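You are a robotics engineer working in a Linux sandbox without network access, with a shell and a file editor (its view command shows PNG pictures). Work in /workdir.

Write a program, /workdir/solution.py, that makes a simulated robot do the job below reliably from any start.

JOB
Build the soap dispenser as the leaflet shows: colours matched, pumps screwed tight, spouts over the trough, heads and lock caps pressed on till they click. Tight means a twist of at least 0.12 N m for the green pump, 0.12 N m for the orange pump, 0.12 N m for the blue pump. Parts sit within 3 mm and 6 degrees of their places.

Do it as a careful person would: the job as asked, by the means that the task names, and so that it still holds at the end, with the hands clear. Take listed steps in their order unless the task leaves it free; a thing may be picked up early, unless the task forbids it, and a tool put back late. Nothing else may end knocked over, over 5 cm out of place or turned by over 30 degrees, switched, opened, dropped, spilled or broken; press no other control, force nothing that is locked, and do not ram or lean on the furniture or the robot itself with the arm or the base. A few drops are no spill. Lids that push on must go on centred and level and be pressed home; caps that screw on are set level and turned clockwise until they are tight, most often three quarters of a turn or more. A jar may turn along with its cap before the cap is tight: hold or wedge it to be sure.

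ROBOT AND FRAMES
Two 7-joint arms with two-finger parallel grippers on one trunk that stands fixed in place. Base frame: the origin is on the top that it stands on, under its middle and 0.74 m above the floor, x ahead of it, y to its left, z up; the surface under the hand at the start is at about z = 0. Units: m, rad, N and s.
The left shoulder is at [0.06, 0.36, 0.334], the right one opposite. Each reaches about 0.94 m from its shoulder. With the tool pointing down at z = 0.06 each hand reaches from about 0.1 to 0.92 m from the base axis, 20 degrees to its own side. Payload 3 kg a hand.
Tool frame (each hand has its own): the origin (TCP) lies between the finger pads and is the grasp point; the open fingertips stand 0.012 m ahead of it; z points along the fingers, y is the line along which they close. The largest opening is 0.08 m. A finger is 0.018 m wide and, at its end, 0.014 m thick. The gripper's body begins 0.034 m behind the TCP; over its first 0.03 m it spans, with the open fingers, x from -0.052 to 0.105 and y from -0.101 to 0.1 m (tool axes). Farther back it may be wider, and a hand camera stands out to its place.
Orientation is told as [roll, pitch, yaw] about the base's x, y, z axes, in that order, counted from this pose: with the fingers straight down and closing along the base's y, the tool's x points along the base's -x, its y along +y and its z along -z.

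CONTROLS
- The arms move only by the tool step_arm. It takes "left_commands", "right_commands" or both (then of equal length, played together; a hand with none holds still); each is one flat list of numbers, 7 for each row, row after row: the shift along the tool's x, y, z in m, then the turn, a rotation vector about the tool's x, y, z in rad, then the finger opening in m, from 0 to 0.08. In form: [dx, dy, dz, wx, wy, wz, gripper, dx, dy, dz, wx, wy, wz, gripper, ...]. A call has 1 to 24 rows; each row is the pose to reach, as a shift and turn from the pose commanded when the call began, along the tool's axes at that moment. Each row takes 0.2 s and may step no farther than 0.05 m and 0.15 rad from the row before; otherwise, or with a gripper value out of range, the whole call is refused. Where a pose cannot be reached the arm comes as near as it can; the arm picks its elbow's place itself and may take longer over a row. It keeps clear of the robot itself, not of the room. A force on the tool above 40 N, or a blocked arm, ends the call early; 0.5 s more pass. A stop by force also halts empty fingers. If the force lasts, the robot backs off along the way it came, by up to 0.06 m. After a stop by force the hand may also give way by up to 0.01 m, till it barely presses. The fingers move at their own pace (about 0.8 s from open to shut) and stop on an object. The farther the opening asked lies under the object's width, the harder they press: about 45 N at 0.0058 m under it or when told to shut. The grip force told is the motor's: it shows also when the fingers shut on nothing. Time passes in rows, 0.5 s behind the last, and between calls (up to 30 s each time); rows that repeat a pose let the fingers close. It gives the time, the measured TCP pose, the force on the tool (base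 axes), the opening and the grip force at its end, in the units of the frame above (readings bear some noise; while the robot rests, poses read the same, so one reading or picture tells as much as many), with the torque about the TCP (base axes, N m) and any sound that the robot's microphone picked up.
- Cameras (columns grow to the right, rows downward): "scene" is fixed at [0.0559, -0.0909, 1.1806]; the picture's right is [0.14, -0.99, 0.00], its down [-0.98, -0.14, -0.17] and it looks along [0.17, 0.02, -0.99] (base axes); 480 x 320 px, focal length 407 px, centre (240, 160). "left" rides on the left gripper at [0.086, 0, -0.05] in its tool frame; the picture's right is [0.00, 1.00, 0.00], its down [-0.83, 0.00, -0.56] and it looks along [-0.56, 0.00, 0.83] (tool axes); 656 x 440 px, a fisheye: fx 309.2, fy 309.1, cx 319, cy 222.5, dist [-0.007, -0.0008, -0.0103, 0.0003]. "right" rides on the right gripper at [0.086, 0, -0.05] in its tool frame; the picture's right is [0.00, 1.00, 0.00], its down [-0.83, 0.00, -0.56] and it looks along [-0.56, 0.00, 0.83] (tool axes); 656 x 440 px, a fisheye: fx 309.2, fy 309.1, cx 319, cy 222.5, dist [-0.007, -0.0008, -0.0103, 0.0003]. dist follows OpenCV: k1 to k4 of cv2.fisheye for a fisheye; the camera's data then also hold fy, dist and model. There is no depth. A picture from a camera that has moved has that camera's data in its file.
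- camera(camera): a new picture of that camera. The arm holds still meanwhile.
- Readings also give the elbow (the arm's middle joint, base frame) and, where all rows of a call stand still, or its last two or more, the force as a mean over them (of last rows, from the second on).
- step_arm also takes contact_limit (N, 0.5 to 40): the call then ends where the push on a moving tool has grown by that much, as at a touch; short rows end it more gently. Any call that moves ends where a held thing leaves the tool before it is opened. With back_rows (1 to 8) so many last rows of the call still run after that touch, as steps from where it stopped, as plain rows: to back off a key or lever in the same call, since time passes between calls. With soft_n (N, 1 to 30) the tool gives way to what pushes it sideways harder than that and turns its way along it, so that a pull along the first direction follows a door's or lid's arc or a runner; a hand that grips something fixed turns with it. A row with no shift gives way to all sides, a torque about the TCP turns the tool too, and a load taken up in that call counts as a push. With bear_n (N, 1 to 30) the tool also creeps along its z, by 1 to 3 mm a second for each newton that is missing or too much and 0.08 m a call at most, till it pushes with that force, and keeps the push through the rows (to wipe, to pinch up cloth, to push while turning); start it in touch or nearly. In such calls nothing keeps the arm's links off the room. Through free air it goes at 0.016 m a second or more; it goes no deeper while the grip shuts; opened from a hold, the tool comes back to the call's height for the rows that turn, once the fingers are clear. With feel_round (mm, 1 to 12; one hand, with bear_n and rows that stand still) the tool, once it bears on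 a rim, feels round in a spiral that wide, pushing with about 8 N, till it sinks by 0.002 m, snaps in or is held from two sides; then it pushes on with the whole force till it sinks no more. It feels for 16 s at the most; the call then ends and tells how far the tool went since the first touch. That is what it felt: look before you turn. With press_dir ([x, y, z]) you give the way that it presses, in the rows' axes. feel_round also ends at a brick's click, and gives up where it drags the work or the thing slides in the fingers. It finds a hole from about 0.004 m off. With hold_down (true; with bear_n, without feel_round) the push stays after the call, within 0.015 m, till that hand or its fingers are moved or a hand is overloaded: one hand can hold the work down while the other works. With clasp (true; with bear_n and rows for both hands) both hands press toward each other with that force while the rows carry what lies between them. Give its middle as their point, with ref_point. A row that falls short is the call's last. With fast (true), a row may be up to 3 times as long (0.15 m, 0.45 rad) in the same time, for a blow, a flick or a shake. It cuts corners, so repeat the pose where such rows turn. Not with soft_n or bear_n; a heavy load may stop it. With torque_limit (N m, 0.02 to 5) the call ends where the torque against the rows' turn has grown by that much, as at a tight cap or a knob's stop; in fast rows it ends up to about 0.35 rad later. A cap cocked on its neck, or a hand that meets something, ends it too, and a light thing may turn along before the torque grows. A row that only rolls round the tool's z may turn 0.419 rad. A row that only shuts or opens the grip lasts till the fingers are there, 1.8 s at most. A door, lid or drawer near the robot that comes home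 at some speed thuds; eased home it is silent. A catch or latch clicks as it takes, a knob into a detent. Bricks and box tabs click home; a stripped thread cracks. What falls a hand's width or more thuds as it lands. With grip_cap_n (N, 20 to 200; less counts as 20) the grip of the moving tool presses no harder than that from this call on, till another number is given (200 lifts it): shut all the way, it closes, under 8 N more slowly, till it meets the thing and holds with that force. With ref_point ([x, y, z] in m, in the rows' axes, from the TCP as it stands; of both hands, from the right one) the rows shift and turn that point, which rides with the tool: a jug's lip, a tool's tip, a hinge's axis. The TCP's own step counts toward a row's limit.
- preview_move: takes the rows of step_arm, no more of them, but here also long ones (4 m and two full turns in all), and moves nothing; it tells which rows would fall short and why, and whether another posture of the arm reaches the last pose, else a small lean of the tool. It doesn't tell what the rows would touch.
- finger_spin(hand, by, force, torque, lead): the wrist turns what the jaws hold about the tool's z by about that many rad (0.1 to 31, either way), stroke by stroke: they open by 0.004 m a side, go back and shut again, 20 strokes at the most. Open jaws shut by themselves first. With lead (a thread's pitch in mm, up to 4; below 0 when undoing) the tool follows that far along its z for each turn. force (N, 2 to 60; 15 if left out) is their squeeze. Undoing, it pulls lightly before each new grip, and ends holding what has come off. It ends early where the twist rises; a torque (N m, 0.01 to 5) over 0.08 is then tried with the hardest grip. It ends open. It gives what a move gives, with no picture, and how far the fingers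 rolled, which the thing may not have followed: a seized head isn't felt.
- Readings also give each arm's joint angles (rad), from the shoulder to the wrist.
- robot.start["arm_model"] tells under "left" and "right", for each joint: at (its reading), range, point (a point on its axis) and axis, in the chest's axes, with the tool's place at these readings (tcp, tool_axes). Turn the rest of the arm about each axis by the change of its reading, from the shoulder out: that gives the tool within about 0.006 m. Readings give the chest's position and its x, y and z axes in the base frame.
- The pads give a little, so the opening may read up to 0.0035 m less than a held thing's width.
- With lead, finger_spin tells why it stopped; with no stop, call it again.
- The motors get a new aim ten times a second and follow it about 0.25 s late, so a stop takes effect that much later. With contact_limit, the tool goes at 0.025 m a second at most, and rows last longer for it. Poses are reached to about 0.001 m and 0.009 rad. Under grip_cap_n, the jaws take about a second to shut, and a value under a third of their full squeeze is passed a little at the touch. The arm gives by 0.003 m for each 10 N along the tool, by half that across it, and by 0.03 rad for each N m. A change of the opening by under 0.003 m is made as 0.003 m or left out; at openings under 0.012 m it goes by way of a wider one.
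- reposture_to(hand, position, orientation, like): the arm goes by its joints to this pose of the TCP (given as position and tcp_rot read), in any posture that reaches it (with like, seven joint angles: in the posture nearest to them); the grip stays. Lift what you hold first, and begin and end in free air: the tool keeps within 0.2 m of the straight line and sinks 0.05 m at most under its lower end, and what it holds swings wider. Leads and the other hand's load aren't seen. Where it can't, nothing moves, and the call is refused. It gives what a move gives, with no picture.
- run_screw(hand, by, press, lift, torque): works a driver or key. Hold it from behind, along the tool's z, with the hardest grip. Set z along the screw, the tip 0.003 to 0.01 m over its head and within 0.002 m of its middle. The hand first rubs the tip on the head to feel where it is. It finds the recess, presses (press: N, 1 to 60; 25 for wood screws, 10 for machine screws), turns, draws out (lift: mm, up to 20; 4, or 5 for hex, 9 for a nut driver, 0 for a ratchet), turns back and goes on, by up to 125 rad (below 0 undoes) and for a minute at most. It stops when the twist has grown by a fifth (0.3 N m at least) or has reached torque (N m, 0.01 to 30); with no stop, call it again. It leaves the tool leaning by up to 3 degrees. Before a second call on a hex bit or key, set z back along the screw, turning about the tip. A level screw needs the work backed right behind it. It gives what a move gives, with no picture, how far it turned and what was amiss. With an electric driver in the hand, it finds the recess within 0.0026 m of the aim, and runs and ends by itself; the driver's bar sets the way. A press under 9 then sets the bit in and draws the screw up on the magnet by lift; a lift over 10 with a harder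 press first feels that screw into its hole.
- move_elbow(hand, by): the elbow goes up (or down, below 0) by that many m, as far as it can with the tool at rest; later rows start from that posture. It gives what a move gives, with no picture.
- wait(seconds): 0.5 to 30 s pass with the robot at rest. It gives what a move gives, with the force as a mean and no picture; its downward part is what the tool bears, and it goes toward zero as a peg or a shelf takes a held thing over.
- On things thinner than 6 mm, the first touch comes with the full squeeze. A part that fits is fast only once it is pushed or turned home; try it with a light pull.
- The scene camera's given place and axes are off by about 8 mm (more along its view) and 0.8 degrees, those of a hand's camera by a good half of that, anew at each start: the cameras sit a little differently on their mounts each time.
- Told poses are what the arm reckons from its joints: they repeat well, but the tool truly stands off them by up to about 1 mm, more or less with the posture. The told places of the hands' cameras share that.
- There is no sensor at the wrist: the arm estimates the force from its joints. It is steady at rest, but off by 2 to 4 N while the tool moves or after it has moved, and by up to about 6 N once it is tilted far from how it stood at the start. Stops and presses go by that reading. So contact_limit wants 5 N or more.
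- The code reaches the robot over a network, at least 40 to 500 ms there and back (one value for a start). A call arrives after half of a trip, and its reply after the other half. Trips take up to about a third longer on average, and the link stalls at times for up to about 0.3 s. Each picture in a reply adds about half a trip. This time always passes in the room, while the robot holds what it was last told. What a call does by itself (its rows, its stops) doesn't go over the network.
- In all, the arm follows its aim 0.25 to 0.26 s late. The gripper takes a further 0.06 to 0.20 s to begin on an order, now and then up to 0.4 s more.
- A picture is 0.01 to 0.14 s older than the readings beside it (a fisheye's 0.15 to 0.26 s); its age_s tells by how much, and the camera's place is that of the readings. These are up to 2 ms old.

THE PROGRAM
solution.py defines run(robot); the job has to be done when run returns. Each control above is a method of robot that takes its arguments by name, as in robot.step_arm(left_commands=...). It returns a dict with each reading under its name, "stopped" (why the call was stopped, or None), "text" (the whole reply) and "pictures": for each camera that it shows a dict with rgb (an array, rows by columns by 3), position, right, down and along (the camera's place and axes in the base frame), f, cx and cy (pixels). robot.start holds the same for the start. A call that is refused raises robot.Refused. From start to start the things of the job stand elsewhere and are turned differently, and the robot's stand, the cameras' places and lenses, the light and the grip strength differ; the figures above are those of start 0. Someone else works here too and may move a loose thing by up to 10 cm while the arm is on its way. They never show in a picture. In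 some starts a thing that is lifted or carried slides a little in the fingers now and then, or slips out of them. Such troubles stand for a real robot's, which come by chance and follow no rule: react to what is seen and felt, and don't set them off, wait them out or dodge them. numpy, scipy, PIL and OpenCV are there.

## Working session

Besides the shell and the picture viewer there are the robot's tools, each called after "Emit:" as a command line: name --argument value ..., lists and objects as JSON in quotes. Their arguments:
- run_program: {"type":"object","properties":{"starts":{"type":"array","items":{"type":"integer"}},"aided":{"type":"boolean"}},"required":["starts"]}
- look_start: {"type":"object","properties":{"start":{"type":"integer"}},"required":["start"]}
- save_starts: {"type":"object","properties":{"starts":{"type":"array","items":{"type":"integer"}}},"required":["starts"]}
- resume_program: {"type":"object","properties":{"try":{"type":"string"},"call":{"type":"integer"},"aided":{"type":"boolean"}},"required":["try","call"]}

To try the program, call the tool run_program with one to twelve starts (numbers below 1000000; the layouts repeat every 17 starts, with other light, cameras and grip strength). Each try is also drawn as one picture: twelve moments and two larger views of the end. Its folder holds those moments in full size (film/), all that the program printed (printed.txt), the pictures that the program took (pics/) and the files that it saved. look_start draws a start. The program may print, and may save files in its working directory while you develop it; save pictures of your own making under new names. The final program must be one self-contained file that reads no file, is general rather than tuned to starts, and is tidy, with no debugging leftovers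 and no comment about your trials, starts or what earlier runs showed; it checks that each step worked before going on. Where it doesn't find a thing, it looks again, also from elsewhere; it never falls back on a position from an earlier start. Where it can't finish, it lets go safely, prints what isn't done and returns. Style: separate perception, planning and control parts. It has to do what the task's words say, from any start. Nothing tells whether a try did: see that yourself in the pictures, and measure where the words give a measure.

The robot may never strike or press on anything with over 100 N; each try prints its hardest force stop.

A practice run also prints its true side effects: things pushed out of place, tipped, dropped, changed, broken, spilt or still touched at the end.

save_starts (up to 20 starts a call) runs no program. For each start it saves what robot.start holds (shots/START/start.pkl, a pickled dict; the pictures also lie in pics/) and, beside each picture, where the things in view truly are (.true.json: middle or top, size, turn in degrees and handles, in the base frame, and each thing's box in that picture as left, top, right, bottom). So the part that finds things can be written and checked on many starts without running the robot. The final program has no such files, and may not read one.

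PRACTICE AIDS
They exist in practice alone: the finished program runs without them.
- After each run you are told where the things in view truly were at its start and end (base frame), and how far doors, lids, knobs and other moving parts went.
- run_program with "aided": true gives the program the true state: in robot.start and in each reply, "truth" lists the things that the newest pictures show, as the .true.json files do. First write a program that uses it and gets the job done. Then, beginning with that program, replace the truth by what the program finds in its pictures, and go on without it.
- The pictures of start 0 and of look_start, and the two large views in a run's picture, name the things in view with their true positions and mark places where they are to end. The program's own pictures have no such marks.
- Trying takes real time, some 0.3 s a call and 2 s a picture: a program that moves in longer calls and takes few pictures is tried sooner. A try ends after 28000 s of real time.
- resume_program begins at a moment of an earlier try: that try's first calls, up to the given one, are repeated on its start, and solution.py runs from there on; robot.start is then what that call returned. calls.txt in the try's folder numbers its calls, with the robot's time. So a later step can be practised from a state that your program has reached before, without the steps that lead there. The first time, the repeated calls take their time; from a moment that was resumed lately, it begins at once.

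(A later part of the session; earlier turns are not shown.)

```bash
cd /workdir && cat src/j_job.py
```

```text
# ======================================================================================
# The job: building the dispenser
# ======================================================================================

ATTEMPTS = 12
GOES_ON = {PUMP: BOTTLE, HEAD: PUMP}
LEAD = 0.0032 / (2 * math.pi)       # of a pump's thread, for each radian
THREAD = 11.0                       # a pump is not expected to be tight before it has turned that far
LEAN = math.radians(2.2)            # a plate that seems to lean more may sink against the side of its slot
TIGHT = 0.4                         # well over the twist that is asked, since its reading is coarse


def corrected(tools, first):
    """The poses, moved together so that they begin at first."""
    return [first @ inverse(tools[0]) @ tool for tool in tools]


def far_apart(a, b):
    return distance(a, b) > 8 * MM or angle_between(a, b) > 0.15


def screwed(tool, turn):
    return tool @ planar(z=LEAD * turn, yaw=turn)


def lost(part):
    """The trouble that a part is not seen where it should be. One that has been handled may have toppled."""
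    if part.handled:
        part.on, part.askew, part.fast = None, True, False
    return Trouble(f"the {part} is not where it should be")


class Builder:
    """Carries out the steps of the leaflet and checks each of them."""

    def __init__(self, robot):
        self.robot, self.world = robot, World()
        self.crew = Crew(robot, self.world)
        self.scout = Scout(self.world, self.crew)

    def build(self):
        self.scout.calibrate(self.scout.learn_room())
        self.scout.survey(recalibrate=True)
        for part in self.world.parts:
            for attempt in range(ATTEMPTS):
                try:
                    if attempt:
                        self.recover(afresh=attempt % 2 == 0)
                    self.install(part)
                    break
                except Trouble as trouble:
                    print(f"{part}: {trouble}")
            else:
                return

    def install(self, part):
        for _ in range(10):
            if not part.seated:
                self.carry(part)
            elif not part.fast:
                (self.screw if part.kind is PUMP else self.tap_home if part.kind.proud else self.inspect)(part)
            if part.done:
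                return
        raise Trouble("it does not get to its seat")

    def recover(self, afresh):
        """Gets the hands clear and finds out what has changed. To begin afresh, a load is set down first."""
        for hand in self.crew:
            hand.retreat()
        hand = self.crew.loaded
        if hand:
            part, grip = hand.load.part, hand.load.grip
            if self.scout.seek_stand(hand) and not afresh:
                return
            self.set_down()
            part.failed.add((hand.name, grip))
        self.scout.survey()

    def set_down(self):
        for _ in range(3):
            hand = self.crew.loaded
            if hand:
                self.put(placing(self.world, hand.name, hand.load, False))

    def carry(self, part):
        """One carry that brings the part nearer to its seat."""
        world, hand = self.world, self.crew.loaded
        if world.stand.pose is None or part.pose is None:
            raise Trouble("it is nowhere to be seen")
        if hand:
            self.put(placing(world, hand.name, hand.load, hand.load.part is part))
            return
        way = next_transfer(world, part)
        if not way:
            part.failed.clear()
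            raise Trouble("no hand can get at it")
        try:
            if not self.take(way):
                return
        except Blocked:
            way.part.failed.add((way.hand, way.grip))
            if self.crew.hands[way.hand].stopped != OUT_OF_REACH:
                raise
        else:
            self.put(way)

    def take(self, way):
        """Picks the part up. Tells whether it did: one that is not quite where it was thought to be needs a new plan."""
        world, part, believed = self.world, way.part, way.part.pose
        hand = self.crew.bring(way.hand, way.take.posture)
        views = [hand.look()]
        if part.on:
            sighted(world, part.on, views)
        if not sighted(world, part, views):
            raise lost(part)
        if far_apart(part.pose, believed):
            return False
        hand.open_to(way.grip.open)
        hand.way_out = [part.pose @ inverse(believed) @ tool for tool in way.take.tools]
        if not hand.creep(*hand.way_out[-1:1:-1]):
            raise Blocked("something is in the way")
        if not examine(world, part, views + [hand.look()]):
            raise lost(part)
        if far_apart(part.pose, believed):
            return False
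        tools = hand.way_out = [part.pose @ inverse(believed) @ tool for tool in way.take.tools]
        to_table = fingers(way.grip.open).at(tools[0]).bounds()[0][:, 2].min() < 1.5 * MM
        free = hand.creep(tools[1]) and hand.creep(raised(tools[0], -2 * MM * to_table), gently=to_table)
        if not free and distance(hand.pose, tools[0]) > 2.5 * MM:
            raise Blocked("something is in the way")
        if not hand.close_on(part, way.grip):
            hand.open_to(way.grip.open)
            raise Blocked("the fingers missed it")
        if not hand.retreat():
            hand.let_go()
            hand.way_out, part.askew = tools, True
            raise Blocked(f"the {part} does not come free")
        return True

    def aim(self, hand, way, closely):
        """Looks at the part in the fingers and at its seat. Gives the part's place and the tool's pose for it."""
        world, part, place, view = self.world, way.part, way.leave.place, hand.look()
        hand.load.held = fit_in_hand(world, part, hand.load.held, view).pose
        if way.seats:
            if not (confirm(world, world.stand, [view], 1, or_hide=True) if closely else
                    sighted(world, world.stand, [self.look_past_load(hand) if part.kind in (TROUGH, BAR) else view])):
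                raise Trouble("the stand is not where it was")
            place = world.goal(part, place)
            if closely and part.kind in GOES_ON:
                below = world.part(GOES_ON[part.kind], part.colour)
                confirm(world, below, [view], 0.7)
                place[:2, 3] = below.pose[:2, 3]
        return place, place @ inverse(hand.load.held)

    def look_past_load(self, hand):
        """A long part in the hand hides the stand, unless the hand steps aside."""
        space, here = Space(self.world, hand.name, self.world.things), hand.aim
        for side in (0.06, -0.06, 0):
            aside = shifted(here, side * self.world.stand.pose[:3, 1])
            if space.gap(hand.boxes, [aside])[0] > 0.01 and space.course([here, aside], hand.boxes, hand.posture[None]):
                break
        hand.move(aside)
        return hand.look()

    def put(self, way):
        """Brings the part in the hand to its place and lets go of it, unless that needs a new plan."""
        world, part, kind, leave = self.world, way.part, way.part.kind, way.leave
        if not leave:
            raise Trouble(f"there is no room to set the {part} down")
        hand = self.crew.bring(way.hand, leave.posture)
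        place, tool = self.aim(hand, way, closely=False)
        if far_apart(raised(tool, leave.short), leave.tools[0]):
            return
        hand.way_out = corrected(leave.tools, raised(tool, leave.short))
        above = min(kind.entry, 0.021) + 0.004 if way.seats else leave.short + 0.008
        if not hand.creep(*hand.way_out[-1:0:-1], raised(tool, above)):
            above = hand.pose[2, 3] - tool[2, 3] + 0.004
            if above > kind.entry + 0.016 or not hand.move(raised(tool, above)):
                raise Trouble("something is in the way")
        place, tool = self.aim(hand, way, closely=True)
        low, high = kind.shape.outline.bounds()
        hand.steer(raised(tool, above), apply(hand.load.held, [(low[0, 0], 0, 0), (high[0, 0], 0, 0)]))
        hand.creep(raised(hand.aim, (leave.short or -0.005) - above), gently=True)
        if way.seats:
            self.seat(hand, leave.short)
        hand.way_out = corrected(leave.tools, hand.aim)
        hand.let_go()
        part.pose, part.on = (place, world.stand) if way.seats else (settled(part, place, ROLL), None)
        part.failed.clear()
        self.check(hand, part)

    def seat(self, hand, short):
        """Feels the part into its seat if it has touched down on a rim, and presses it home if it clicks in."""
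        part = hand.load.part

        def height():
            return part.pose[2, 3] - part.seat[2, 3] - part.kind.proud - short

        rim = min(part.kind.entry - part.kind.proud - short, part.kind.snag)
        for _ in range(3):
            before = height()
            if before < min(0.003, rim / 3) or hand.clicked:
                break
            hand.bear(10, feel_round=4)
            if height() > before - 1.5 * MM:
                break
        if part.kind in (CAP, HEAD):
            for force in (15, 22, 30, 30):
                if not hand.clicked and height() < rim + 4 * MM:
                    hand.bear(force)
            part.fast = hand.clicked
        if not part.fast and height() > 0.6 * rim:
            raise Trouble("it does not go into its seat")
        if short and height() < -MM:
            hand.move(raised(hand.aim, -height()))

    def check(self, hand, part):
        """Leaves a part that was just let go, and makes sure that it has stayed where it was put."""
        hand.move(*hand.way_out[1:3])
        views = [hand.look()]
        hand.retreat()
        if not part.seated:
            if not sighted(self.world, part, views):
                raise lost(part)
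        elif not part.kind.proud:
            self.inspect(part, views, [hand])
        elif not part.fast:
            self.find_seated(part, views)

    def inspect(self, part, views=(), hands=None):
        """Looks from several sides whether a part sits well. One that is caught on a rim or leans is to be set anew."""
        world = self.world
        views = [*views, *self.scout.views_of(part.pose[:3, 3], (0.2, 0.26, 0.33), 3 - len(views), hands, unlike=views)]
        if not views or not sighted(world, world.stand, views):
            raise Trouble("the stand is not where it was")
        place = fit_in_seat(world, part, views)
        if place is None:
            raise lost(part)
        part.fast = sits(world, part, place) and (part.kind is not PLATE or tilt_of(place) < LEAN)
        if not part.fast:
            print(f"{part}: it does not sit well")
            part.pose, part.on, part.askew = place, None, True

    def find_seated(self, part, views):
        """The pose of a part that is on its seat and is yet to be pressed or screwed home."""
        place = fit_in_seat(self.world, part, views)
        if place is None or not sits(self.world, part, place):
            raise lost(part)
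        return place

    def work_on(self, part, height, opening, sweeps):
        """Brings a hand over a seated part. Gives the hand, the tool's pose for its work, and its sweep."""
        world, believed = self.world, self.world.stand.pose
        plan = stance(world, part, height, opening, sweeps)
        if not plan:
            raise Trouble("no hand can get at it")
        hand = self.crew.bring(plan.hand, plan.posture)
        views = [hand.look()]
        if not sighted(world, world.stand, views) or far_apart(world.stand.pose, believed):
            raise Trouble("the stand is not where it was")
        tool = world.stand.pose @ inverse(believed) @ plan.tools[0]
        tool[:2, 3] = self.find_seated(part, views)[:2, 3]
        hand.open_to(opening)
        hand.way_out = corrected(plan.tools, tool)
        return hand, tool, plan.sweep

    def tap_home(self, part):
        """Presses a cap or a head home with the shut fingertips, harder than a push with a set force can."""
        top = part.kind.shape.outline.bounds()[1][0, 2]
        hand, tool, _ = self.work_on(part, top + FINGER_AHEAD, 0, [0])
        hand.clicked = False
        hand.creep(raised(tool, -0.003))
        for depth in (0.007, 0.01, 0.013):
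            if not hand.clicked:
                hand.move(raised(hand.pose, -depth), step=0.002)
        part.fast = hand.clicked or hand.pose[2, 3] < tool[2, 3] + part.kind.proud / 2
        hand.retreat()
        if not part.fast:
            raise Trouble("it does not click home")

    def screw(self, pump):
        """Turns the pump clockwise, stroke by stroke, till the twist is high and stays so."""
        opening = 0.042
        hand, tool, sweep = self.work_on(pump, 0.019, opening, [0.9, 0.6, 0.35])
        start, slack, tight = screwed(tool, -sweep), [], False
        hand.move(raised(start, 0.04))
        try:
            for count in range(math.ceil(THREAD / sweep) + 2):
                if not (hand.move(start) if count else hand.creep(start)):
                    raise Trouble("something is in the way")
                hand.open_to(0)
                if not hand.spans(pump.kind.grips[0].width):
                    raise Trouble("the fingers missed it")
                tight = self.stroke(hand, 2 * sweep, slack, TIGHT if pump.turned + 2 * sweep > THREAD else 2 * TIGHT)
                pump.turned += angle_between(start, hand.pose)
                hand.open_to(opening)
                if tight:
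                    break
        finally:
            hand.open_to(opening)
            hand.way_out = [raised(hand.aim, 0.06)]
        hand.retreat()
        if not tight:
            raise Trouble("it turns without getting tight")
        place = fit_in_seat(self.world, pump, [hand.look()]) if pump.turned < THREAD else None
        if place is not None and place[2, 3] > pump.seat[2, 3] + pump.kind.proud / 2:
            raise Trouble("it binds before it is down")
        pump.fast = True

    @staticmethod
    def stroke(hand, turn, slack, limit):
        """Turns what the hand grips; where it resists, in small steps. Tells whether the twist passes the limit and stays up.

        The readings of the twist that were taken without a load are gathered in slack.
        """
        def twist_after(step):
            hand.play([screwed(hand.aim, step)] * 2)
            return hand.torque[2] - np.mean(slack)

        start, twists = hand.aim, []
        slack.append(hand.torque[2])
        if hand.move(screwed(start, turn), torque_limit=0.2):
            slack.append(hand.torque[2])
        while len(twists) < 7 and angle_between(start, hand.aim) < turn - 0.05:
            twists.append(twist_after(0.07))
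            if max(sum(twists[-count:]) / math.sqrt(count) for count in (1, 2, 3)) > limit:
                if twists[-1] > 1.5 * TIGHT or twist_after(0.03) + twist_after(0.03) > 1.3 * TIGHT:
                    return True
        return False

    def finish(self):
        """Leaves nothing in the hands, takes them out of the way and tells what is not done."""
        for step in (self.set_down, self.crew.park):
            try:
                step()
            except (Trouble, self.robot.Refused) as trouble:
                print(trouble)
        missing = [str(part) for part in self.world.parts if not part.done]
        print("not done: " + ", ".join(missing) if missing else "the dispenser is built")


def run(robot):
    builder = Builder(robot)
    try:
        builder.build()
    except (Trouble, robot.Refused) as trouble:
        print(trouble)
    builder.finish()
```

```bash
cd /workdir && cat src/e_view.py; cat t110.py
```

```text
# ======================================================================================
# Perception: pictures and the fit of shapes to their edges
# ======================================================================================

# Logarithms of red and of blue over green, counted from those of the table top.
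TINTS = {"table": (0, 0), "green": (-0.22, -0.35), "orange": (0.52, -0.66), "blue": (-0.34, 0.4),
         "wood": (0.26, -0.16), "grey": (0.11, 0.09)}
CLASSES = [*TINTS, "glare", "known"]


def likeness(tints, name):
    """From 0 to 1: how much nearer the tints lie to the named one than to any other."""
    away = {key: np.hypot(tints[..., 0] - red, tints[..., 1] - blue) for key, (red, blue) in TINTS.items()}
    own = away.pop(name)
    other = np.min(list(away.values()), 0)
    return np.clip(0.5 + (other - own) / (other + own), 0, 1)


class Raster:
    """Real values at each pixel of a picture, kept in 16 bits."""

    def __init__(self, values):
        self.step = np.float32((np.abs(values).max() + 1e-6) / 32000)
        self.counts = (values / self.step).astype(np.int16)

    @property
    def values(self):
        return self.step * self.counts

    def at(self, pixels):
        flat, channels = pixels.reshape(-1, 2).astype(np.float32), self.counts.shape[2:]
        rows = np.resize(flat, (len(flat) // 1024 + 1, 1024, 2))
        counts = cv2.remap(self.counts, rows, None, cv2.INTER_LINEAR).reshape((-1,) + channels)
        return self.step * counts[:len(flat)].reshape(pixels.shape[:-1] + channels)


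@dataclass(eq=False)
class Camera:
    """What is learnt about a hand camera: its pose in the tool's frame and the tint in which it shows the table."""
    mount: np.ndarray
    table_tint: np.ndarray


class View:
    """One picture of a hand camera, with the state of the robot and the boxes round its load at that moment."""

    def __init__(self, picture, tool, opening, camera, balls, load=None):
        self.size = np.array(picture["rgb"].shape[1::-1])
        self.focal = np.array([picture["f"], picture.get("fy", picture["f"])])
        self.centre = np.array([picture["cx"], picture["cy"]])
        self.distortion = picture["dist"]
        self.tool, self.camera, self.balls = tool, camera, balls
        self.hand = Boxes.joined([fingers(max(opening, 0.0085)).grown(1.5 * MM), PALM[:1]])     # leaves a slit to see a thin load
        self.loaded_hand = Boxes.joined([fingers(opening).grown(1.5 * MM), PALM[:1]] + ([load.grown(MM)] if load else []))
        rgb = picture["rgb"].astype(np.float32) + 4
        self.image = Raster(cv2.GaussianBlur(16 * np.sqrt(rgb), (0, 0), 0.6))
        logs = np.log(cv2.GaussianBlur(rgb, (0, 0), 0.8))
        self.raw_tint = Raster(logs[..., ::2] - logs[..., 1:2])
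        usual = cv2.medianBlur(cv2.cvtColor(picture["rgb"], cv2.COLOR_RGB2GRAY), 71)
        usual = np.log(np.maximum(usual, np.percentile(usual, 75), dtype=np.float32) + 4)
        self.glare = Raster(np.clip((logs[..., 1] - usual - 0.15) / 0.15, 0, 1))

    @property
    def pose(self):
        return self.tool @ self.camera.mount

    def likeness(self, pixels, name):
        """From 0 to 1: how well the pixels agree with a colour. Glare washes out any colour."""
        return np.maximum(likeness(self.raw_tint.at(pixels) - self.camera.table_tint, name), 0.6 * self.glare.at(pixels))

    def pixels(self, rays):
        """Where directions in the camera's frame lie in the fisheye picture."""
        radius = np.hypot(rays[..., 0], rays[..., 1]) + 1e-12
        angle = np.arctan2(radius, rays[..., 2])
        bent = angle * np.polyval([*self.distortion[::-1], 1], np.minimum(angle, 1.3) ** 2)
        return rays[..., :2] * (bent / radius)[..., None] * self.focal + self.centre

    def project(self, points):
        return self.pixels(apply(inverse(self.pose), points))

    def within(self, pixels, border=4):
        return ((np.linalg.norm(pixels - self.centre, axis=-1) < 1.03 * self.focal[0] - border)
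                & np.all((pixels > border) & (pixels < self.size - 1 - border), -1))

    def hidden(self, points, scenery=(), of_load=False):
        """Which points lie behind the robot or behind one of the things."""
        eye = self.pose[:3, 3]
        rays, depth = unit(points - eye), np.linalg.norm(points - eye, axis=1)
        near, far, _ = (self.hand if of_load else self.loaded_hand).at(self.tool).depths(eye, rays)
        hidden = np.any((near < far) & (near > 0) & (near < depth), 0)
        centres, radii = self.balls[:, :3] - eye, self.balls[:, 3]
        along = rays @ centres.T
        hidden |= np.any((along > radii) & (along < depth[:, None]) & (np.sum(centres ** 2, 1) - along ** 2 < radii ** 2), 1)
        for thing in scenery:
            near, far, _ = thing.kind.shape.outline.at(thing.pose).depths(eye, rays)
            crossing = np.flatnonzero((near[0] < np.minimum(far[0], depth)) & ~hidden)
            if len(crossing):
                local = inverse(thing.pose)
                first = thing.kind.shape.cast(apply(local, eye), rays[crossing] @ local[:3, :3].T)[0]
                hidden[crossing] = first < depth[crossing] - 1.5 * MM
        return hidden

    def clear(self):
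        """Mask of the pixels that show the room and not the robot or the rim of the lens."""
        pixels = 4.0 * np.stack(np.meshgrid(*map(np.arange, self.size // 4)), -1) + 1.5
        bent = (pixels - self.centre) / self.focal
        angle = np.linalg.norm(bent, axis=-1, keepdims=True)
        rays = np.concatenate([unit(bent) * np.sin(angle), np.cos(angle)], -1)
        clear = self.within(pixels) & ~self.hidden(apply(self.pose, 3 * rays.reshape(-1, 3))).reshape(pixels.shape[:2])
        return Raster(cv2.resize(ndimage.binary_erosion(clear).astype(np.float32), tuple(self.size)))

    def classes(self):
        """Each clear pixel's share in each of the tints, from 0 to 255."""
        tints = self.raw_tint.values - self.camera.table_tint.astype(np.float32)
        shares = {name: likeness(tints, name) for name in TINTS}
        shares["glare"] = shares["table"] * self.glare.values
        shares["table"] -= shares["glare"]
        shares["known"] = np.zeros_like(shares["table"])
        shares = np.stack([shares[name] for name in CLASSES], -1)
        return (255 * self.clear.values[..., None] * shares / shares.sum(-1, keepdims=True)).astype(np.uint8)


class EdgeScan:
    """The picture's contrast across each visible edge point of a thing, over a range of pixels to both sides."""

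    STEP = 0.5
    FAINT = 1.5

    def __init__(self, thing, place, view, scenery, reach):
        self.view = view
        shape, pixel = thing.kind.shape, 1 / view.focal[0]
        to_camera = inverse(view.pose) @ place
        eye = inverse(to_camera)[:3, 3]
        points, tangents = shape.edges(eye)
        depth, rays = np.linalg.norm(points - eye, axis=1), unit(points - eye)
        across = np.cross(rays, tangents)
        shown = (np.linalg.norm(across, axis=1) > 0.25) & view.within(view.pixels(apply(to_camera, points)))
        across = unit(across)
        depths, upward, coloured = np.swapaxes([shape.cast(eye, rays + side * pixel * across) for side in (1, -1)], 0, 1)
        outline = np.isinf(depths).any(0)
        beyond = np.minimum(depths, 9) - depth
        slant = 2 * MM + 0.012 * np.sqrt(depth)
        shown &= (beyond.min(0) > -slant) & (np.abs(beyond).min(0) < slant)
        shown &= (upward[0] != upward[1]) | (coloured[0] != coloured[1]) | (np.abs(beyond[0] - beyond[1]) > slant)
        for side in (-1, 1):
            beside = points[shown] + side * 2 * pixel * (across * depth[:, None])[shown]
            shown[shown] = ~view.hidden(apply(place, beside), scenery, thing.in_hand)
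        brighter = np.where(upward[0] != upward[1], upward[0] - upward[1], np.sign(beyond[1] - beyond[0]) * upward[0])
        brighter = (brighter * thing.kind.matte * ~outline * coloured.all(0))[shown, None]

        self.points = apply(place, points[shown])
        self.pull = (across / (depth * pixel)[:, None])[shown] @ place[:3, :3].T
        steps = np.arange(-math.ceil(reach) - 3, math.ceil(reach) + 3.1, self.STEP)
        self.offsets = steps[4:-4]
        rays, across = (vectors[shown] @ to_camera[:3, :3].T for vectors in (rays, across))
        lines = rays[:, None] + pixel * steps[:, None] * across[:, None]
        along = pixel * np.cross(across, rays)[:, None]
        profile = np.mean([view.image.at(view.pixels(lines + shift * along)) for shift in (-1.5, 0, 1.5)], 0)
        slope = profile[:, 5:-3] - profile[:, 3:-5]
        self.contrast = np.where(brighter != 0, np.maximum(0, slope.sum(2) * brighter / math.sqrt(3)),
                                 np.linalg.norm(slope, axis=2))
        self.trust = np.ones_like(self.contrast)
        if thing.colour:
            alike = view.likeness(view.pixels(lines), thing.colour)
            for seen, wanted in zip((alike[:, 8:], alike[:, :-8]), coloured[:, shown, None]):
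                self.trust *= np.where(wanted, 0.05 + 0.95 * seen, 1 - 0.8 * seen)

    def jacobian(self, pivot):
        """Pixels that each edge point moves across its edge for a small shift and turn in the pivot's frame."""
        points, pull = apply(inverse(pivot), self.points), self.pull @ pivot[:3, :3]
        return np.c_[pull, np.cross(points, pull)]

    def score(self, moves, blur):
        """Contrast under the edges for each column of moves."""
        soft = self.trust * np.sqrt(np.maximum(self.contrast - self.FAINT, 0))
        soft = ndimage.gaussian_filter1d(soft, blur / self.STEP, axis=1)
        index = np.clip(np.round((moves - self.offsets[0]) / self.STEP).astype(int), 0, len(self.offsets) - 1)
        return np.take_along_axis(soft, index, 1).sum(0)

    def peaks(self, expected, window):
        """Offset of the likeliest edge near the expected one at each point, and its weight."""
        before, here, after = self.contrast[:, :-2], self.contrast[:, 1:-1], self.contrast[:, 2:]
        nearness = np.exp(-0.5 * ((self.offsets[1:-1] - expected[:, None]) / window) ** 2)
        merit = (here >= after) & (here > before) & (here > self.FAINT)
        merit = merit * np.minimum(here, 15 + 0.2 * here) * nearness * self.trust[:, 1:-1]
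        best, each = merit.argmax(1), np.arange(len(merit))
        a, b, c = before[each, best], here[each, best], after[each, best]
        offset = self.offsets[1 + best] + 0.5 * self.STEP * (a - c) / np.minimum(a - 2 * b + c, -1e-6)
        return offset, np.minimum(b / 8, 1) * self.trust[each, 1 + best] * (merit[each, best] > 0)


@dataclass
class Fit:
    pose: np.ndarray
    support: float   # share of the visible edge points that lie on an edge of the pictures
    count: int       # number of visible edge points

    @property
    def weight(self):
        """The support, less where it rests on few points."""
        return self.support * self.count / (self.count + 70)

    @property
    def evidence(self):
        """How many more points agree than would by chance; for comparing ways of lying that show different edges."""
        return self.count * (self.support - 0.3)


def settle(scans, jacobian, move, drift, window):
    """Robust least squares for the move (in units of its spread) that lays the edges on those of the pictures."""
    cuts = np.cumsum([len(scan.points) for scan in scans])[:-1]
    found = [scan.peaks(expected, window) for scan, expected in zip(scans, np.split(jacobian @ move, cuts))]
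    offsets, strength = (np.concatenate(column) for column in zip(*found))
    for _ in range(6):
        weights = strength / (1 + ((offsets - jacobian @ move) / (0.15 + 0.25 * window)) ** 2)
        weighted = jacobian.T * weights
        move = np.linalg.solve(weighted @ jacobian + np.eye(len(move)), weighted @ offsets - drift)
    return move, (strength > 0.15) & (np.abs(offsets - jacobian @ move) < 0.9)


def search(scans, jacobians, reach):
    """The move (in units of its spread) with the most contrast under the edges: at random, then axis by axis."""
    def best_of(moves, blur):
        scores = sum(scan.score(jacobian @ moves, max(0.7, blur)) for scan, jacobian in zip(scans, jacobians))
        return moves[:, np.argmax(scores - 0.15 * np.sum(moves ** 2, 0))]

    trials = np.c_[np.zeros(6), np.random.default_rng(0).normal(size=(6, 1200))]
    move = best_of(trials, reach / 15)
    move = best_of(move[:, None] + 0.3 * trials, reach / 40)
    for axis in (0, 1, 2, 3, 4, 5) * 2:
        moves = np.tile(move[:, None], 122)
        moves[axis, 1:] = np.linspace(-3, 3, 121)
        move = best_of(moves, 0.7)
    return move


def support_of(agreed, pulls):
    """The share of edge points that agree, where those that fix the thing lengthwise count as much as those across."""
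    weights = unit(pulls)[:, :2] ** 2
    shares = (agreed @ weights + 3 * agreed.mean()) / (weights.sum(0) + 3)
    return float(np.sqrt(shares.prod()))


def scan_group(thing, place, riders, views, scenery, reach):
    """Edge scans of a thing at the place and of the things that ride on it."""
    group = [replace(thing, pose=place)] + [replace(rider, pose=place @ inverse(thing.pose) @ rider.pose) for rider in riders]
    return [EdgeScan(member, member.pose, view, [other for other in [*scenery, *group] if other is not member], reach)
            for member in group for view in views]


def fit(thing, guess, views, play, scenery=(), pivot=None, riders=()):
    """Pose of a thing near the guess that best explains the views. The play is told in the pivot's frame."""
    pivot = guess if pivot is None else pivot
    drift, place = np.zeros(6), guess
    for stage, window in enumerate((2.0, 1.6, 1.1)):
        scans = scan_group(thing, place, riders, views, scenery, 4)
        jacobians = [scan.jacobian(pivot) * play for scan in scans]
        jacobian, move = np.vstack(jacobians), np.zeros(6)
        if len(jacobian) < 12:
            return Fit(guess, 0.0, 0)
        reach = min(60, 2.8 * np.linalg.norm(jacobian, axis=1).max())
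        if stage == 0 and reach > 4:
            scans = scan_group(thing, place, riders, views, scenery, reach)
            move = search(scans, jacobians, reach)
        move, agreed = settle(scans, jacobian, move, drift, window)
        drift += move
        place = pivot @ pose(*np.split(drift * play, 2)) @ inverse(pivot) @ guess
    return Fit(place, support_of(agreed, np.vstack([scan.pull for scan in scans]) @ pivot[:3, :3]), len(agreed))


def centred(camera, views):
    """The camera's mount, moved sideways so that its views show the two open fingers as each other's mirror image."""
    ys = MM * np.linspace(-65, 65, 1301)
    points = np.stack(np.meshgrid(4 * MM, ys, MM * np.arange(-5, 8)), -1)[:, 0]
    shades = np.median([view.image.at(view.project(apply(view.tool, points))) for view in views if view.camera is camera], 0)
    slopes = ndimage.gaussian_filter1d(np.log(shades.sum(2)), 4, axis=0, order=1) * (np.abs(ys) > 22 * MM)[:, None]
    mismatch = sum(np.convolve(row, row, "same") for row in slopes.T)
    return planar(y=-ys[np.argmin(mismatch + 9 * (np.abs(ys) > 26 * MM))] / 2) @ camera.mount


class Adjustment:
    """The poses of resting things and the mounts of the cameras that show them, as one set of unknowns.

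    The mounts move in the tool's frame, where the fingers settle their sideways place.
    """

    def __init__(self, things, views, scenery):
        self.things, self.scenery = [replace(thing) for thing in things], scenery
        self.sightings = [(index, view) for index, thing in enumerate(things) for view in views
                          if view.within(view.project(thing.pose[:3, 3])) and distance(view.pose, thing.pose) < 0.6]
        self.cameras = list(dict.fromkeys(view.camera for view in views))
        self.places, self.mounts = [thing.pose for thing in things], [centred(camera, views) for camera in self.cameras]
        self.play = np.array([spread(6, 6, 0.5, 0.1, 0.1, 2)] * len(things) + [spread(8, 0.003, 8, 0.7, 0.7, 0.7)] * len(self.cameras))
        self.drift = np.zeros(self.play.size)
        self.shift(self.drift)

    def scan(self, reach):
        """The edge scans of all sightings, and how they change with the unknowns."""
        scans, rows = [], []
        for index, view in self.sightings:
            thing = self.things[index]
            scan = EdgeScan(thing, thing.pose, view, [other for other in self.things + self.scenery if other is not thing], reach)
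            row = np.zeros((len(scan.points), *self.play.shape))
            row[:, index] = scan.jacobian(self.places[index])
            row[:, len(self.things) + self.cameras.index(view.camera)] = -scan.jacobian(view.tool)
            scans.append(scan)
            rows.append((row * self.play).reshape(-1, self.play.size))
        return scans, np.vstack(rows)

    def shift(self, move):
        self.drift += move
        steps = [pose(*np.split(step, 2)) for step in self.drift.reshape(-1, 6) * self.play]
        for thing, place, step in zip(self.things, self.places, steps):
            thing.pose = place @ step
        for camera, mount, step in zip(self.cameras, self.mounts, steps[len(self.things):]):
            camera.mount = step @ mount

    def rough_in(self):
        """A first step from far off, toward the fits of the things in each view alone."""
        scans, jacobian = self.scan(1)
        seen, move = [], 0 * self.drift
        for scan, (index, view) in zip(scans, self.sightings):
            place = self.places[index]
            step = inverse(place) @ fit(self.things[index], place, [view], spread(6, 6, 7, 0.7, 0.7, 1.5), self.scenery).pose
            seen.extend(scan.jacobian(place) @ np.r_[step[:3, 3], turn_of(step)])
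        for _ in range(8):
            weighted = jacobian.T / (1 + (seen - jacobian @ move) ** 2)
            move = np.linalg.solve(weighted @ jacobian + np.eye(len(move)), weighted @ seen)
        self.shift(move)

    def refine(self):
        """Lays the edges on those of the pictures, and gives the share that agree. The cameras keep their new mounts."""
        for window in (4.0, 3.0, 2.2, 1.6, 1.1, 1.1):
            move, agreed = settle(*self.scan(2 * window + 1), 0 * self.drift, self.drift, window)
            self.shift(move)
        return agreed.mean()


def calibrate(thing, place, views, scenery):
    """The true mount of the views' camera if they show the thing near the place, and the support for that."""
    camera, told = views[0].camera, views[0].camera.mount
    adjustment = Adjustment([replace(thing, pose=place)], views, scenery)
    adjustment.rough_in()
    support, mount = adjustment.refine(), camera.mount
    camera.mount = told
    return support, mount
# find_fallen alone on logged surveys
from t108 import *
fs=sorted(sum((glob.glob(f'runs/{a}.pkl') for a in sys.argv[2:]),[]))
for f in fs[int(sys.argv[1])%2::2] if sys.argv[1]!='a' else fs:
    d=pickle.load(open(f,'rb'))
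    for k in d['before'].get('askew',[]):
        w=set_world(World(),d['after']); V=mkviews(d['views']); p=w.parts[k]; old=tr(d['views'],p); t=time.time()
        if not old: continue
        p.pose,p.on,p.askew=d['before']['things'][6+k][0],None,True
        S=survey_of(w,V); S.know(w.besides(p,w.leaflet,w.cradle)); F=find_fallen(w,S,p)
        p.pose=right_way_up(p,F.pose,S.nearest(F.pose),S.known)
        print(f[5:-4].replace('_start',':').replace('/locate',':'),str(p)[-5:],'A' if p.askew else '-','flip'*(p.pose is not F.pose),f'{F.support:.2f}/{F.count}',tr(d['views'],p),'| was',old,flush=True)
```

```bash
cd /workdir && cat src/d_kit.py; cat t108.py
```

```text
# ======================================================================================
# The kit: shapes, grips and seats
# ======================================================================================

FINGER_AHEAD = 0.012
FINGER_HALF_WIDTH = 0.009
WIDEST = 0.08
TILTS = np.radians([0, 12, -12, 24, -24, 36, -36, 47, -47])
ROUGH = 4.0
UPRIGHT = np.eye(4)

GRIPPER_BODY = Boxes.spanning(MM * np.array([
    ((-22, 22), (-103, 102), (-110, -34)), ((-32, 32), (-45, 45), (-126, -90)), ((-52, -20), (-17, 17), (-80, -45)),
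    ((20, 85), (-8, 8), (-95, -62)), ((-22, 22), (-90, -40), (-145, -100))]))
CAMERA_BODY = Boxes.spanning(MM * np.array([((-26, 8.6), (-17, 17), (-25.5, -2))])).at(pose((0.086, 0, -0.05), (0, -0.594, 0)))
PALM = Boxes.joined([GRIPPER_BODY, CAMERA_BODY])


def fingers(opening):
    """Boxes round the two fingers in the tool's frame, from the tips to the knuckles."""
    steps = ((9, 0, 14.5, -7, 12), (10, 0, 20, -16, -7), (11, 0, 27, -34, -16))
    return Boxes.spanning([((-half * MM, half * MM), (side * (opening / 2 + inner * MM), side * (opening / 2 + outer * MM)),
                            (back * MM, front * MM)) for side in (-1, 1) for half, inner, outer, back, front in steps])


@dataclass(eq=False)
class Grip:
    """A way to hold a part."""
    tool: np.ndarray    # the tool's pose in the part's frame
    width: float        # between the pads
    cost: float
    drag: float = 0.0   # the hand comes down that far to one side, and the closing fingers draw the part over
    slew: float = 0.0   # it comes down that much askew, and they turn the part square

    @property
    def landing(self):
        """The tool's pose in the part's frame before the fingers close."""
        aside = self.tool @ planar(y=self.drag)
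        return planar(*aside[:3, 3], self.slew) @ shifted(aside, -aside[:3, 3])

    @property
    def rough(self):
        """Good enough to bring the part out into the open, but not to fit it."""
        return self.cost >= ROUGH

    @property
    def open(self):
        return min(WIDEST, max(self.width + 2 * abs(self.drag) + 0.01, 0.014))


def grips(tips, width, yaws, cost=0.0, xs=(0,), y=0.0, drags=(0,), tilts=TILTS):
    """Grips from above at each tilt, with the lowest corner of the fingers at the height tips. In mm and degrees."""
    def height(tilt):
        return tips * MM + FINGER_AHEAD * math.cos(tilt) + FINGER_HALF_WIDTH * abs(math.sin(tilt))

    return [Grip(planar(x * MM, y * MM, height(tilt), math.radians(yaw)) @ TOOL_DOWN @ pose(turn=(0, tilt, 0)),
                 width * MM, cost + 1.5 * abs(tilt), drag * MM) for x in xs for drag in drags for yaw in yaws for tilt in tilts]


def side_grips(tips, width, aside, cost=1.0, y=0.0, yaw=0.0, tilts=(60, 75, 90, -47)):
    """Grips that come low from one side, that far off the middle, and so also reach the part when that side is up."""
    return [grip for tilt in tilts for grip in grips(tips, width, [yaw + 180 * (tilt < 0)], cost, [aside], y, tilts=np.radians([tilt]))]


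def turning_grips(tips, width, aside, y=0.0, yaw=0.0):
    """Side grips that keep clear of the table before and after nearly a quarter turn. Higher tips allow more tilt."""
    return side_grips(tips, width, aside, ROUGH, y, yaw, (49.4 + tips, -31.4 - tips))


def when(rest, some_grips):
    """Grips that are told for a part as it lies in the rest."""
    return [replace(grip, tool=inverse(rest) @ grip.tool) for grip in some_grips]


def edge_grips(cost, tilts, x=0.0, z=16.3, rolls=(0,)):
    """Grips on a plate that may lie flat, reaching just past its middle: across its length, or rolled, across its height."""
    for tilt, roll in itertools.product(np.radians(tilts), np.radians(rolls)):
        tool = pose((x * MM, 0, z * MM), (0, roll, 0)) @ planar(yaw=math.pi / 2) @ TOOL_DOWN @ pose(turn=(0, tilt, 0))
        reach = FINGER_AHEAD * abs(tool[1, 2]) + FINGER_HALF_WIDTH * abs(tool[1, 0])
        yield Grip(shifted(tool, (0, np.sign(tool[1, 2]) * (MM - reach), 0)), (32 if roll else 44) * MM, cost)


@dataclass(eq=False)
class Kind:
    """What is known of a kind of thing beforehand."""
    name: str
    shape: Shape
    turns: int = 2           # it looks the same after this share of a full turn
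    grips: tuple = ()
    entry: float = 0.0       # how far it goes down into or over its seat
    snag: float = 0.012      # the least height over its seat at which it can snag
    proud: float = 0.0       # how far it stands over its seat before it is pressed or screwed home
    fall: float = 0.0        # how far over its seat it may be let go
    give: tuple = (0, 0, 3)  # how it may move between the fingers, as for spread
    lift: float = 0.004      # how far it has to rise to come free of where it is kept
    level: float = 0.0       # height in mm at which its outline from above is sought
    sure: float = 0.45       # support from which its fit is believed
    matte: bool = True       # its upward faces are brighter than its walls
    tint: str = "grey"       # of a thing without a colour of its own
    rests: tuple = (UPRIGHT,)     # ways in which it may rest, over a point of the table
    falls: tuple = ()        # more of them, after a fall
    lays: tuple = ()         # ways in which it may be laid down to be taken anew
    twins: tuple = (0.0,)    # turns after which its outline from above may be mistaken for itself

    @property
    def fine_grips(self):
        return [grip for grip in self.grips if not grip.rough]

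    @property
    def symmetries(self):
        return [planar(yaw=2 * math.pi * step / self.turns) for step in range(self.turns)]


BAYS = dict(zip(COLOURS, (-66, 0, 66)))
POSTS = (-113, 113)
DECK, FLOOR, POCKET_Y, SLOT_Y, RECESS_Y = 8.5, 10.2, 26.8, -9.5, -36.6
SHOULDER, BAR_THICKNESS = 82.3, 6.0
ROUND = 24
CLUTTER = 0.11      # height of the things that anybody may have moved


def resting(height, roll=0.0, pitch=0.0):
    return pose((0, 0, height * MM), (math.radians(roll), 0, 0)) @ pose(turn=(0, math.radians(pitch), 0))


def stand_shape():
    shape = Shape(4.0).box(0, 0, 0, DECK, 253, 121.2).frame(0, RECESS_Y, DECK, 13.9, 193.2, 34.6, 2.2)
    for x in BAYS.values():
        shape.frame(x, POCKET_Y, DECK, 29.6, 47.6, 47.6, 3.1).frame(x, SLOT_Y, DECK, 19.5, 45.5, 5, 3.3)
    for x in POSTS:
        shape.cylinder(x, POCKET_Y, DECK, 106.6, 3.6, foot=False, plain=True)
    return shape


def bar_shape():
    shape = Shape(3.0).box(0, 0, 0, 6.7, 248.4, 46.3)
    for x, radius in [(x, 12.9) for x in BAYS.values()] + [(x, 4.4) for x in POSTS]:
        shape.hole(x, 0, -50, 6.7, radius)
    return shape


STAND = Kind("stand", stand_shape(), turns=1, level=6, twins=(0, math.pi))
FLAT = resting(2, 90)
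RIGHTING = [*edge_grips(2.2, [57], z=24.5), *edge_grips(2.2, [-39], z=28.5)]     # they can stand a flat plate up
FETCHING = [grip for x, z, rolls in ((0, 16, [0]), (0, 7, [0]), (0, 26, [0]), (0, 16.3, [90]), (13, 16.3, [90]), (-13, 16.3, [90]))
            for tilts, cost in (([90, -90], ROUGH), ([70, -70, 110, -110], ROUGH + 0.5)) for grip in edge_grips(cost, tilts, x, z, rolls)]
PLATE = Kind("name plate", Shape(1.5).box(0, 0, 0.3, 32.3, 43.4, 4), entry=0.0107, fall=0.004, give=(3, 0, 3), lift=0.008,
             level=27, rests=(UPRIGHT, FLAT), lays=(FLAT,),
             grips=grips(17.5, 4, [0]) + grips(22.8, 4, [0], 0.8) + grips(17.5, 4, [0], 1, xs=(-14, 14)) + grips(22.8, 44, [90], 2)
             + RIGHTING + FETCHING)
CAPSIZED, ON_ITS_WALL = resting(16.9, 180), resting(16.1, 90)
TROUGH = Kind("trough", Shape(3.0).frame(0, 0, 0, 16.9, 184.6, 26.5, 2.85).solid(0, 0, 0, 2, 185, 27), entry=0.005,
              give=(3, 0, 4, 0, 1, 0.3), level=9, falls=(CAPSIZED, ON_ITS_WALL), lays=(resting(95.2, 0, -90),),
              grips=grips(5.2, 2.7, [0, 180], y=-14.65) + grips(5.2, 2.7, [0, 180], 1, xs=(-45, 45), y=-14.65)
              + grips(5.2, 2.7, [90], 2, xs=(-93.65, 93.65)) + grips(3, 32, [0], ROUGH, xs=(0, -45, 45, -80, 80))
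              + when(CAPSIZED, grips(3, 32, [0], ROUGH, xs=(-80, 80), tilts=TILTS[::2]))
              + when(ON_ITS_WALL, grips(17, 17, [0], ROUGH, xs=(-80, 80), y=-8.45, tilts=TILTS[::2])))
BOTTLE = Kind("bottle", Shape().box(0, 0, 0.7, 81.5, 44.6, 44.6).cylinder(0, 0, 81.5, 102, 11.6).hole(0, 0, 10, 102, 8.7),
              turns=4, entry=0.0208, give=(2, 0, 3), level=42, sure=0.36,
              rests=(UPRIGHT, resting(22.7, 90)), lays=(resting(22.7, 90),), twins=(0, 0.5, -0.5),
              grips=grips(70, 46, [0]) + side_grips(68, 46, 0, tilts=(60, 75, 90)) + grips(85, 23.2, [0, 22, 45, 68], ROUGH))
BAR = Kind("lock bar", bar_shape(), entry=0.0202, snag=0.006, fall=0.0065, give=(3, 0, 4, 0, 1.5, 0.3), level=3,
           rests=(UPRIGHT, resting(12)),
           grips=grips(-5, 46, [0]) + grips(1, 46, [0], 0.8) + grips(-4, 46, [0], ROUGH, xs=(0, -45, 45), drags=(0, -13, 13))
           + grips(1, 46, [0], ROUGH + 1, xs=(0, -45, 45), drags=(0, -13, 13))
           + grips(1, 44, [90], ROUGH + 1.5, xs=(-33, 33), tilts=TILTS[3:]))
CAP_OVER = resting(19.1, 180)
CAP = Kind("lock cap", Shape(1.2).cylinder(0, 0, 0, 15.4, 9.45).cylinder(0, 0, 15.4, 19.1, 6.6, foot=False, plain=True).socket(3.7),
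           turns=ROUND, entry=0.0105, proud=0.002, level=18, sure=0.6, matte=False,
           falls=(resting(9.45, 90), CAP_OVER), lays=(resting(11.8, 98),),
           grips=grips(3, 19, [0]) + side_grips(3, 19, 6.6) + grips(8, 19, [0], ROUGH)
           + grips(6, 19, [0], ROUGH + 0.5, drags=(-25, 25)) + when(CAP_OVER, turning_grips(1.2, 19, 6)))
PUMP = Kind("pump", Shape(1.5).cylinder(0, 0, 0, 19, 16).cylinder(0, 0, 19, 25, 7.3)
            .cylinder(0, 0, 25, 36.5, 3.5, plain=True).cylinder(0, 0, -66, 0, 2.6, plain=True),
            turns=ROUND, entry=0.08, proud=0.0065, lift=0.068, level=9,
            rests=(resting(90),), falls=(resting(16, 90),), lays=(resting(16, 90),),
            grips=grips(3, 32, [0]) + side_grips(3, 32, 1.5))
NODDING, HEAD_OVER = resting(5, 20), resting(19.5, 0, 180)
HEAD = Kind("pump head", Shape(1.5).cylinder(0, 0, 0, 14, 10.3).cylinder(0, 0, 14, 19.5, 11.5).box(0, -30.5, 13.2, 19.3, 6.6, 41)
            .socket(3.5), turns=1, entry=0.0115, proud=0.005, give=(0, 0, 0, 0, 0, 6), lift=0.01, level=15,
            rests=(UPRIGHT, resting(8), NODDING), falls=(HEAD_OVER, resting(10.3, 9.2, 85), resting(10.3, 9.2, -85)),
            lays=(resting(15, 0, 100), resting(15, 0, -100)),
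            grips=grips(3, 23, [90, -90]) + grips(9, 23, [90, -90], 0.6) + grips(6, 23, [65, 115, -65, -115], 1.2)
            + grips(9, 62.5, [0, 180], ROUGH, y=-19.75) + grips(9, 6.6, [90, -90], ROUGH + 0.5, y=-30)
            + grips(6, 23, [90, -90], ROUGH + 0.5, drags=(-23, 23))
            + turning_grips(3, 62.5, 8, -19.75, 9.2) + turning_grips(3, 62.5, -8, -19.75, 170.8)
            + when(HEAD_OVER, turning_grips(1.2, 62.5, 3, -19.75) + turning_grips(1.2, 62.5, -3, -19.75, 180)))

HOLDER_SLOTS = [planar(x, 0, 0.006) for x in (-0.07, 0, 0.07)]
HOLDER = Kind("plate holder", Shape(3.0).box(0, 0, 0, 13, 201, 40), level=9, tint="wood")
RACK = Kind("pump rack", Shape(3.0).box(0, 0, 82, 90, 210, 52).box(0, 0, 0, 7, 210, 72)
            .solid(-101, 0, 7, 82, 8, 52).solid(101, 0, 7, 82, 8, 52), level=45, tint="wood")
CRADLE = Kind("bar rest", Shape().solid(0, 0, 0, 6, 200, 30).solid(-93, 0, 0, 12, 14, 72).solid(93, 0, 0, 12, 14, 72))
BOARD = Kind("head board", Shape(3.0).box(0, 0, 0, 8, 200, 40).solid(-70, 0, 8, 16, 6, 6).solid(0, 0, 8, 16, 6, 6)
             .solid(70, 0, 8, 16, 6, 6), level=6, tint="wood")
LEAFLET = Kind("leaflet", Shape(8.0).box(0, 153, -1, 0, 420, 306).solid(0, 158, -100, -8, 410, 286), turns=1, matte=False,
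               rests=(resting(0, 62),))


@dataclass(eq=False)
class Thing:
    """One thing on the table, what it rests on, and for a part of the kit its seat in the stand's frame."""
    kind: Kind
    colour: str = ""
    seat: np.ndarray = None
    pose: np.ndarray = None
    on: "Thing" = None
    in_hand: bool = False
    askew: bool = False                         # it has fallen, and may lie any way
    handled: bool = False                       # it has been in a hand, or has fallen
    fast: bool = False                          # seen to sit well, pressed home or screwed tight
    turned: float = 0.0                         # how far it has been screwed on
    failed: set = field(default_factory=set)    # the hands and grips with which it could not be taken

    def __str__(self):
        return f"{self.colour} {self.kind.name}".strip()

    @property
    def seated(self):
        return self.on is not None and self.on.kind is STAND

    @property
    def tint(self):
        return self.colour or self.kind.tint

    @property
    def loose(self):
        return self.pose is not None and not self.seated and not self.in_hand

    @property
    def done(self):
        return self.seated and self.fast

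    @property
    def rests(self):
        return self.kind.rests + self.kind.falls * self.handled

    @property
    def hull(self):
        return self.kind.shape.hull.at(self.pose)


def alike(part, place):
    return [place @ turn for turn in part.kind.symmetries]


def settled(part, place, reach):
    """The pose in which the part rests within reach of the place, or else the place itself."""
    corners, best = part.kind.shape.outline.corners()[0], place
    for rest, twin in itertools.product(part.rests, alike(part, place)):
        level = planar(yaw=yaw_of(twin @ inverse(rest))) @ rest
        moves = apply(twin, corners) - apply(level, corners)
        if np.abs(moves[:, 2]).max() < reach:
            reach, best = np.abs(moves[:, 2]).max(), shifted(level, moves.mean(0) * (1, 1, 0))
    return best


def kit():
    """The parts in the leaflet's order."""
    def part(kind, x, y, z, colour=""):
        return Thing(kind, colour, planar(x * MM, y * MM, z * MM))

    def one_in_each_bay(kind, y, z):
        return [part(kind, x, y, z, colour) for colour, x in BAYS.items()]

    bar_top = FLOOR + SHOULDER + BAR_THICKNESS
    return (one_in_each_bay(PLATE, SLOT_Y, FLOOR) + [part(TROUGH, 0, RECESS_Y, FLOOR)]
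            + one_in_each_bay(BOTTLE, POCKET_Y, FLOOR) + [part(BAR, 0, POCKET_Y, FLOOR + SHOULDER)]
            + [part(CAP, x, POCKET_Y, bar_top + 0.3) for x in POSTS]
            + one_in_each_bay(PUMP, POCKET_Y, bar_top + 1.8) + one_in_each_bay(HEAD, POCKET_Y, bar_top + 28.5))


class World:
    """Everything that is known about the table, the things on it and the two arms."""

    def __init__(self):
        self.parts = kit()
        self.fixtures = [Thing(kind) for kind in (STAND, LEAFLET, RACK, HOLDER, BOARD, CRADLE)]
        self.stand, self.leaflet, self.rack, self.holder, self.board, self.cradle = self.fixtures
        self.table = None
        self.room = None
        self.postures = {}

    @property
    def things(self):
        return [thing for thing in self.fixtures + self.parts if thing.pose is not None and not thing.in_hand]

    def besides(self, *things):
        return [thing for thing in self.things if thing not in things]

    @property
    def seated(self):
        return [part for part in self.parts if part.seated]

    def of_kind(self, kind):
        return [thing for thing in self.fixtures + self.parts if thing.kind is kind]

    def part(self, kind, colour=""):
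        return next(part for part in self.of_kind(kind) if part.colour == colour)

    def goal(self, part, like=None):
        """The part's pose in its seat; of those that look the same, the one nearest to the given pose."""
        goals = alike(part, self.stand.pose @ part.seat)
        return goals[0] if like is None else min(goals, key=lambda goal: angle_between(goal, like))

    def move(self, thing, place):
        """Moves a thing, and with it whatever rests on it."""
        for rider in self.parts:
            if rider.on is thing and thing.pose is not None:
                rider.pose = place @ inverse(thing.pose) @ rider.pose
        thing.pose = place
# find_fallen on logged surveys
from lib import *
import re
MID={BOTTLE:(0,0,.051),PLATE:(0,0,.016),BAR:(0,0,.003),TROUGH:(0,0,.0085),PUMP:(0,0,-.0146),HEAD:(0,-.0205,.01),CAP:(0,0,.0097)}
NM={BOTTLE:'square bottle',TROUGH:'drip trough'}
def tr(D,p):
    n=f'{p.colour} {NM.get(p.kind,p.kind.name)}'.strip(); o=[]
    for d in D[::-1]:
        o=[(np.array(t['centre'])-apply(p.pose,MID[p.kind]),t) for t in d.get('truth') or [] if t['name']==n]
        if o: break
    if not o: return ''
    e,t=min(o,key=lambda x:np.linalg.norm(x[0])); return f"T{(e*1000).round(1).tolist()} tilt{t['tilt']}/{np.degrees(tilt_of(p.pose)):.0f}"
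if __name__=='__main__':
  for f in sorted(sum((glob.glob(f'runs/{a}.pkl') for a in sys.argv[1:]),[])):
    d=pickle.load(open(f,'rb'))
    if not d['before']['askew']: continue
    w=set_world(World(),d['before']); V=mkviews(d['views']); t=time.time()
    for k in d['before']['askew']: w.parts[k].handled=True
    db=locate(w,V)
    for k in d['before']['askew']:
        p=w.parts[k]; print(f[5:-4],p,show(p.pose),'askew' if p.askew else '',p.on,tr(d['views'],p),[str(x) for x in db],f'{time.time()-t:.0f}s',flush=True)
```

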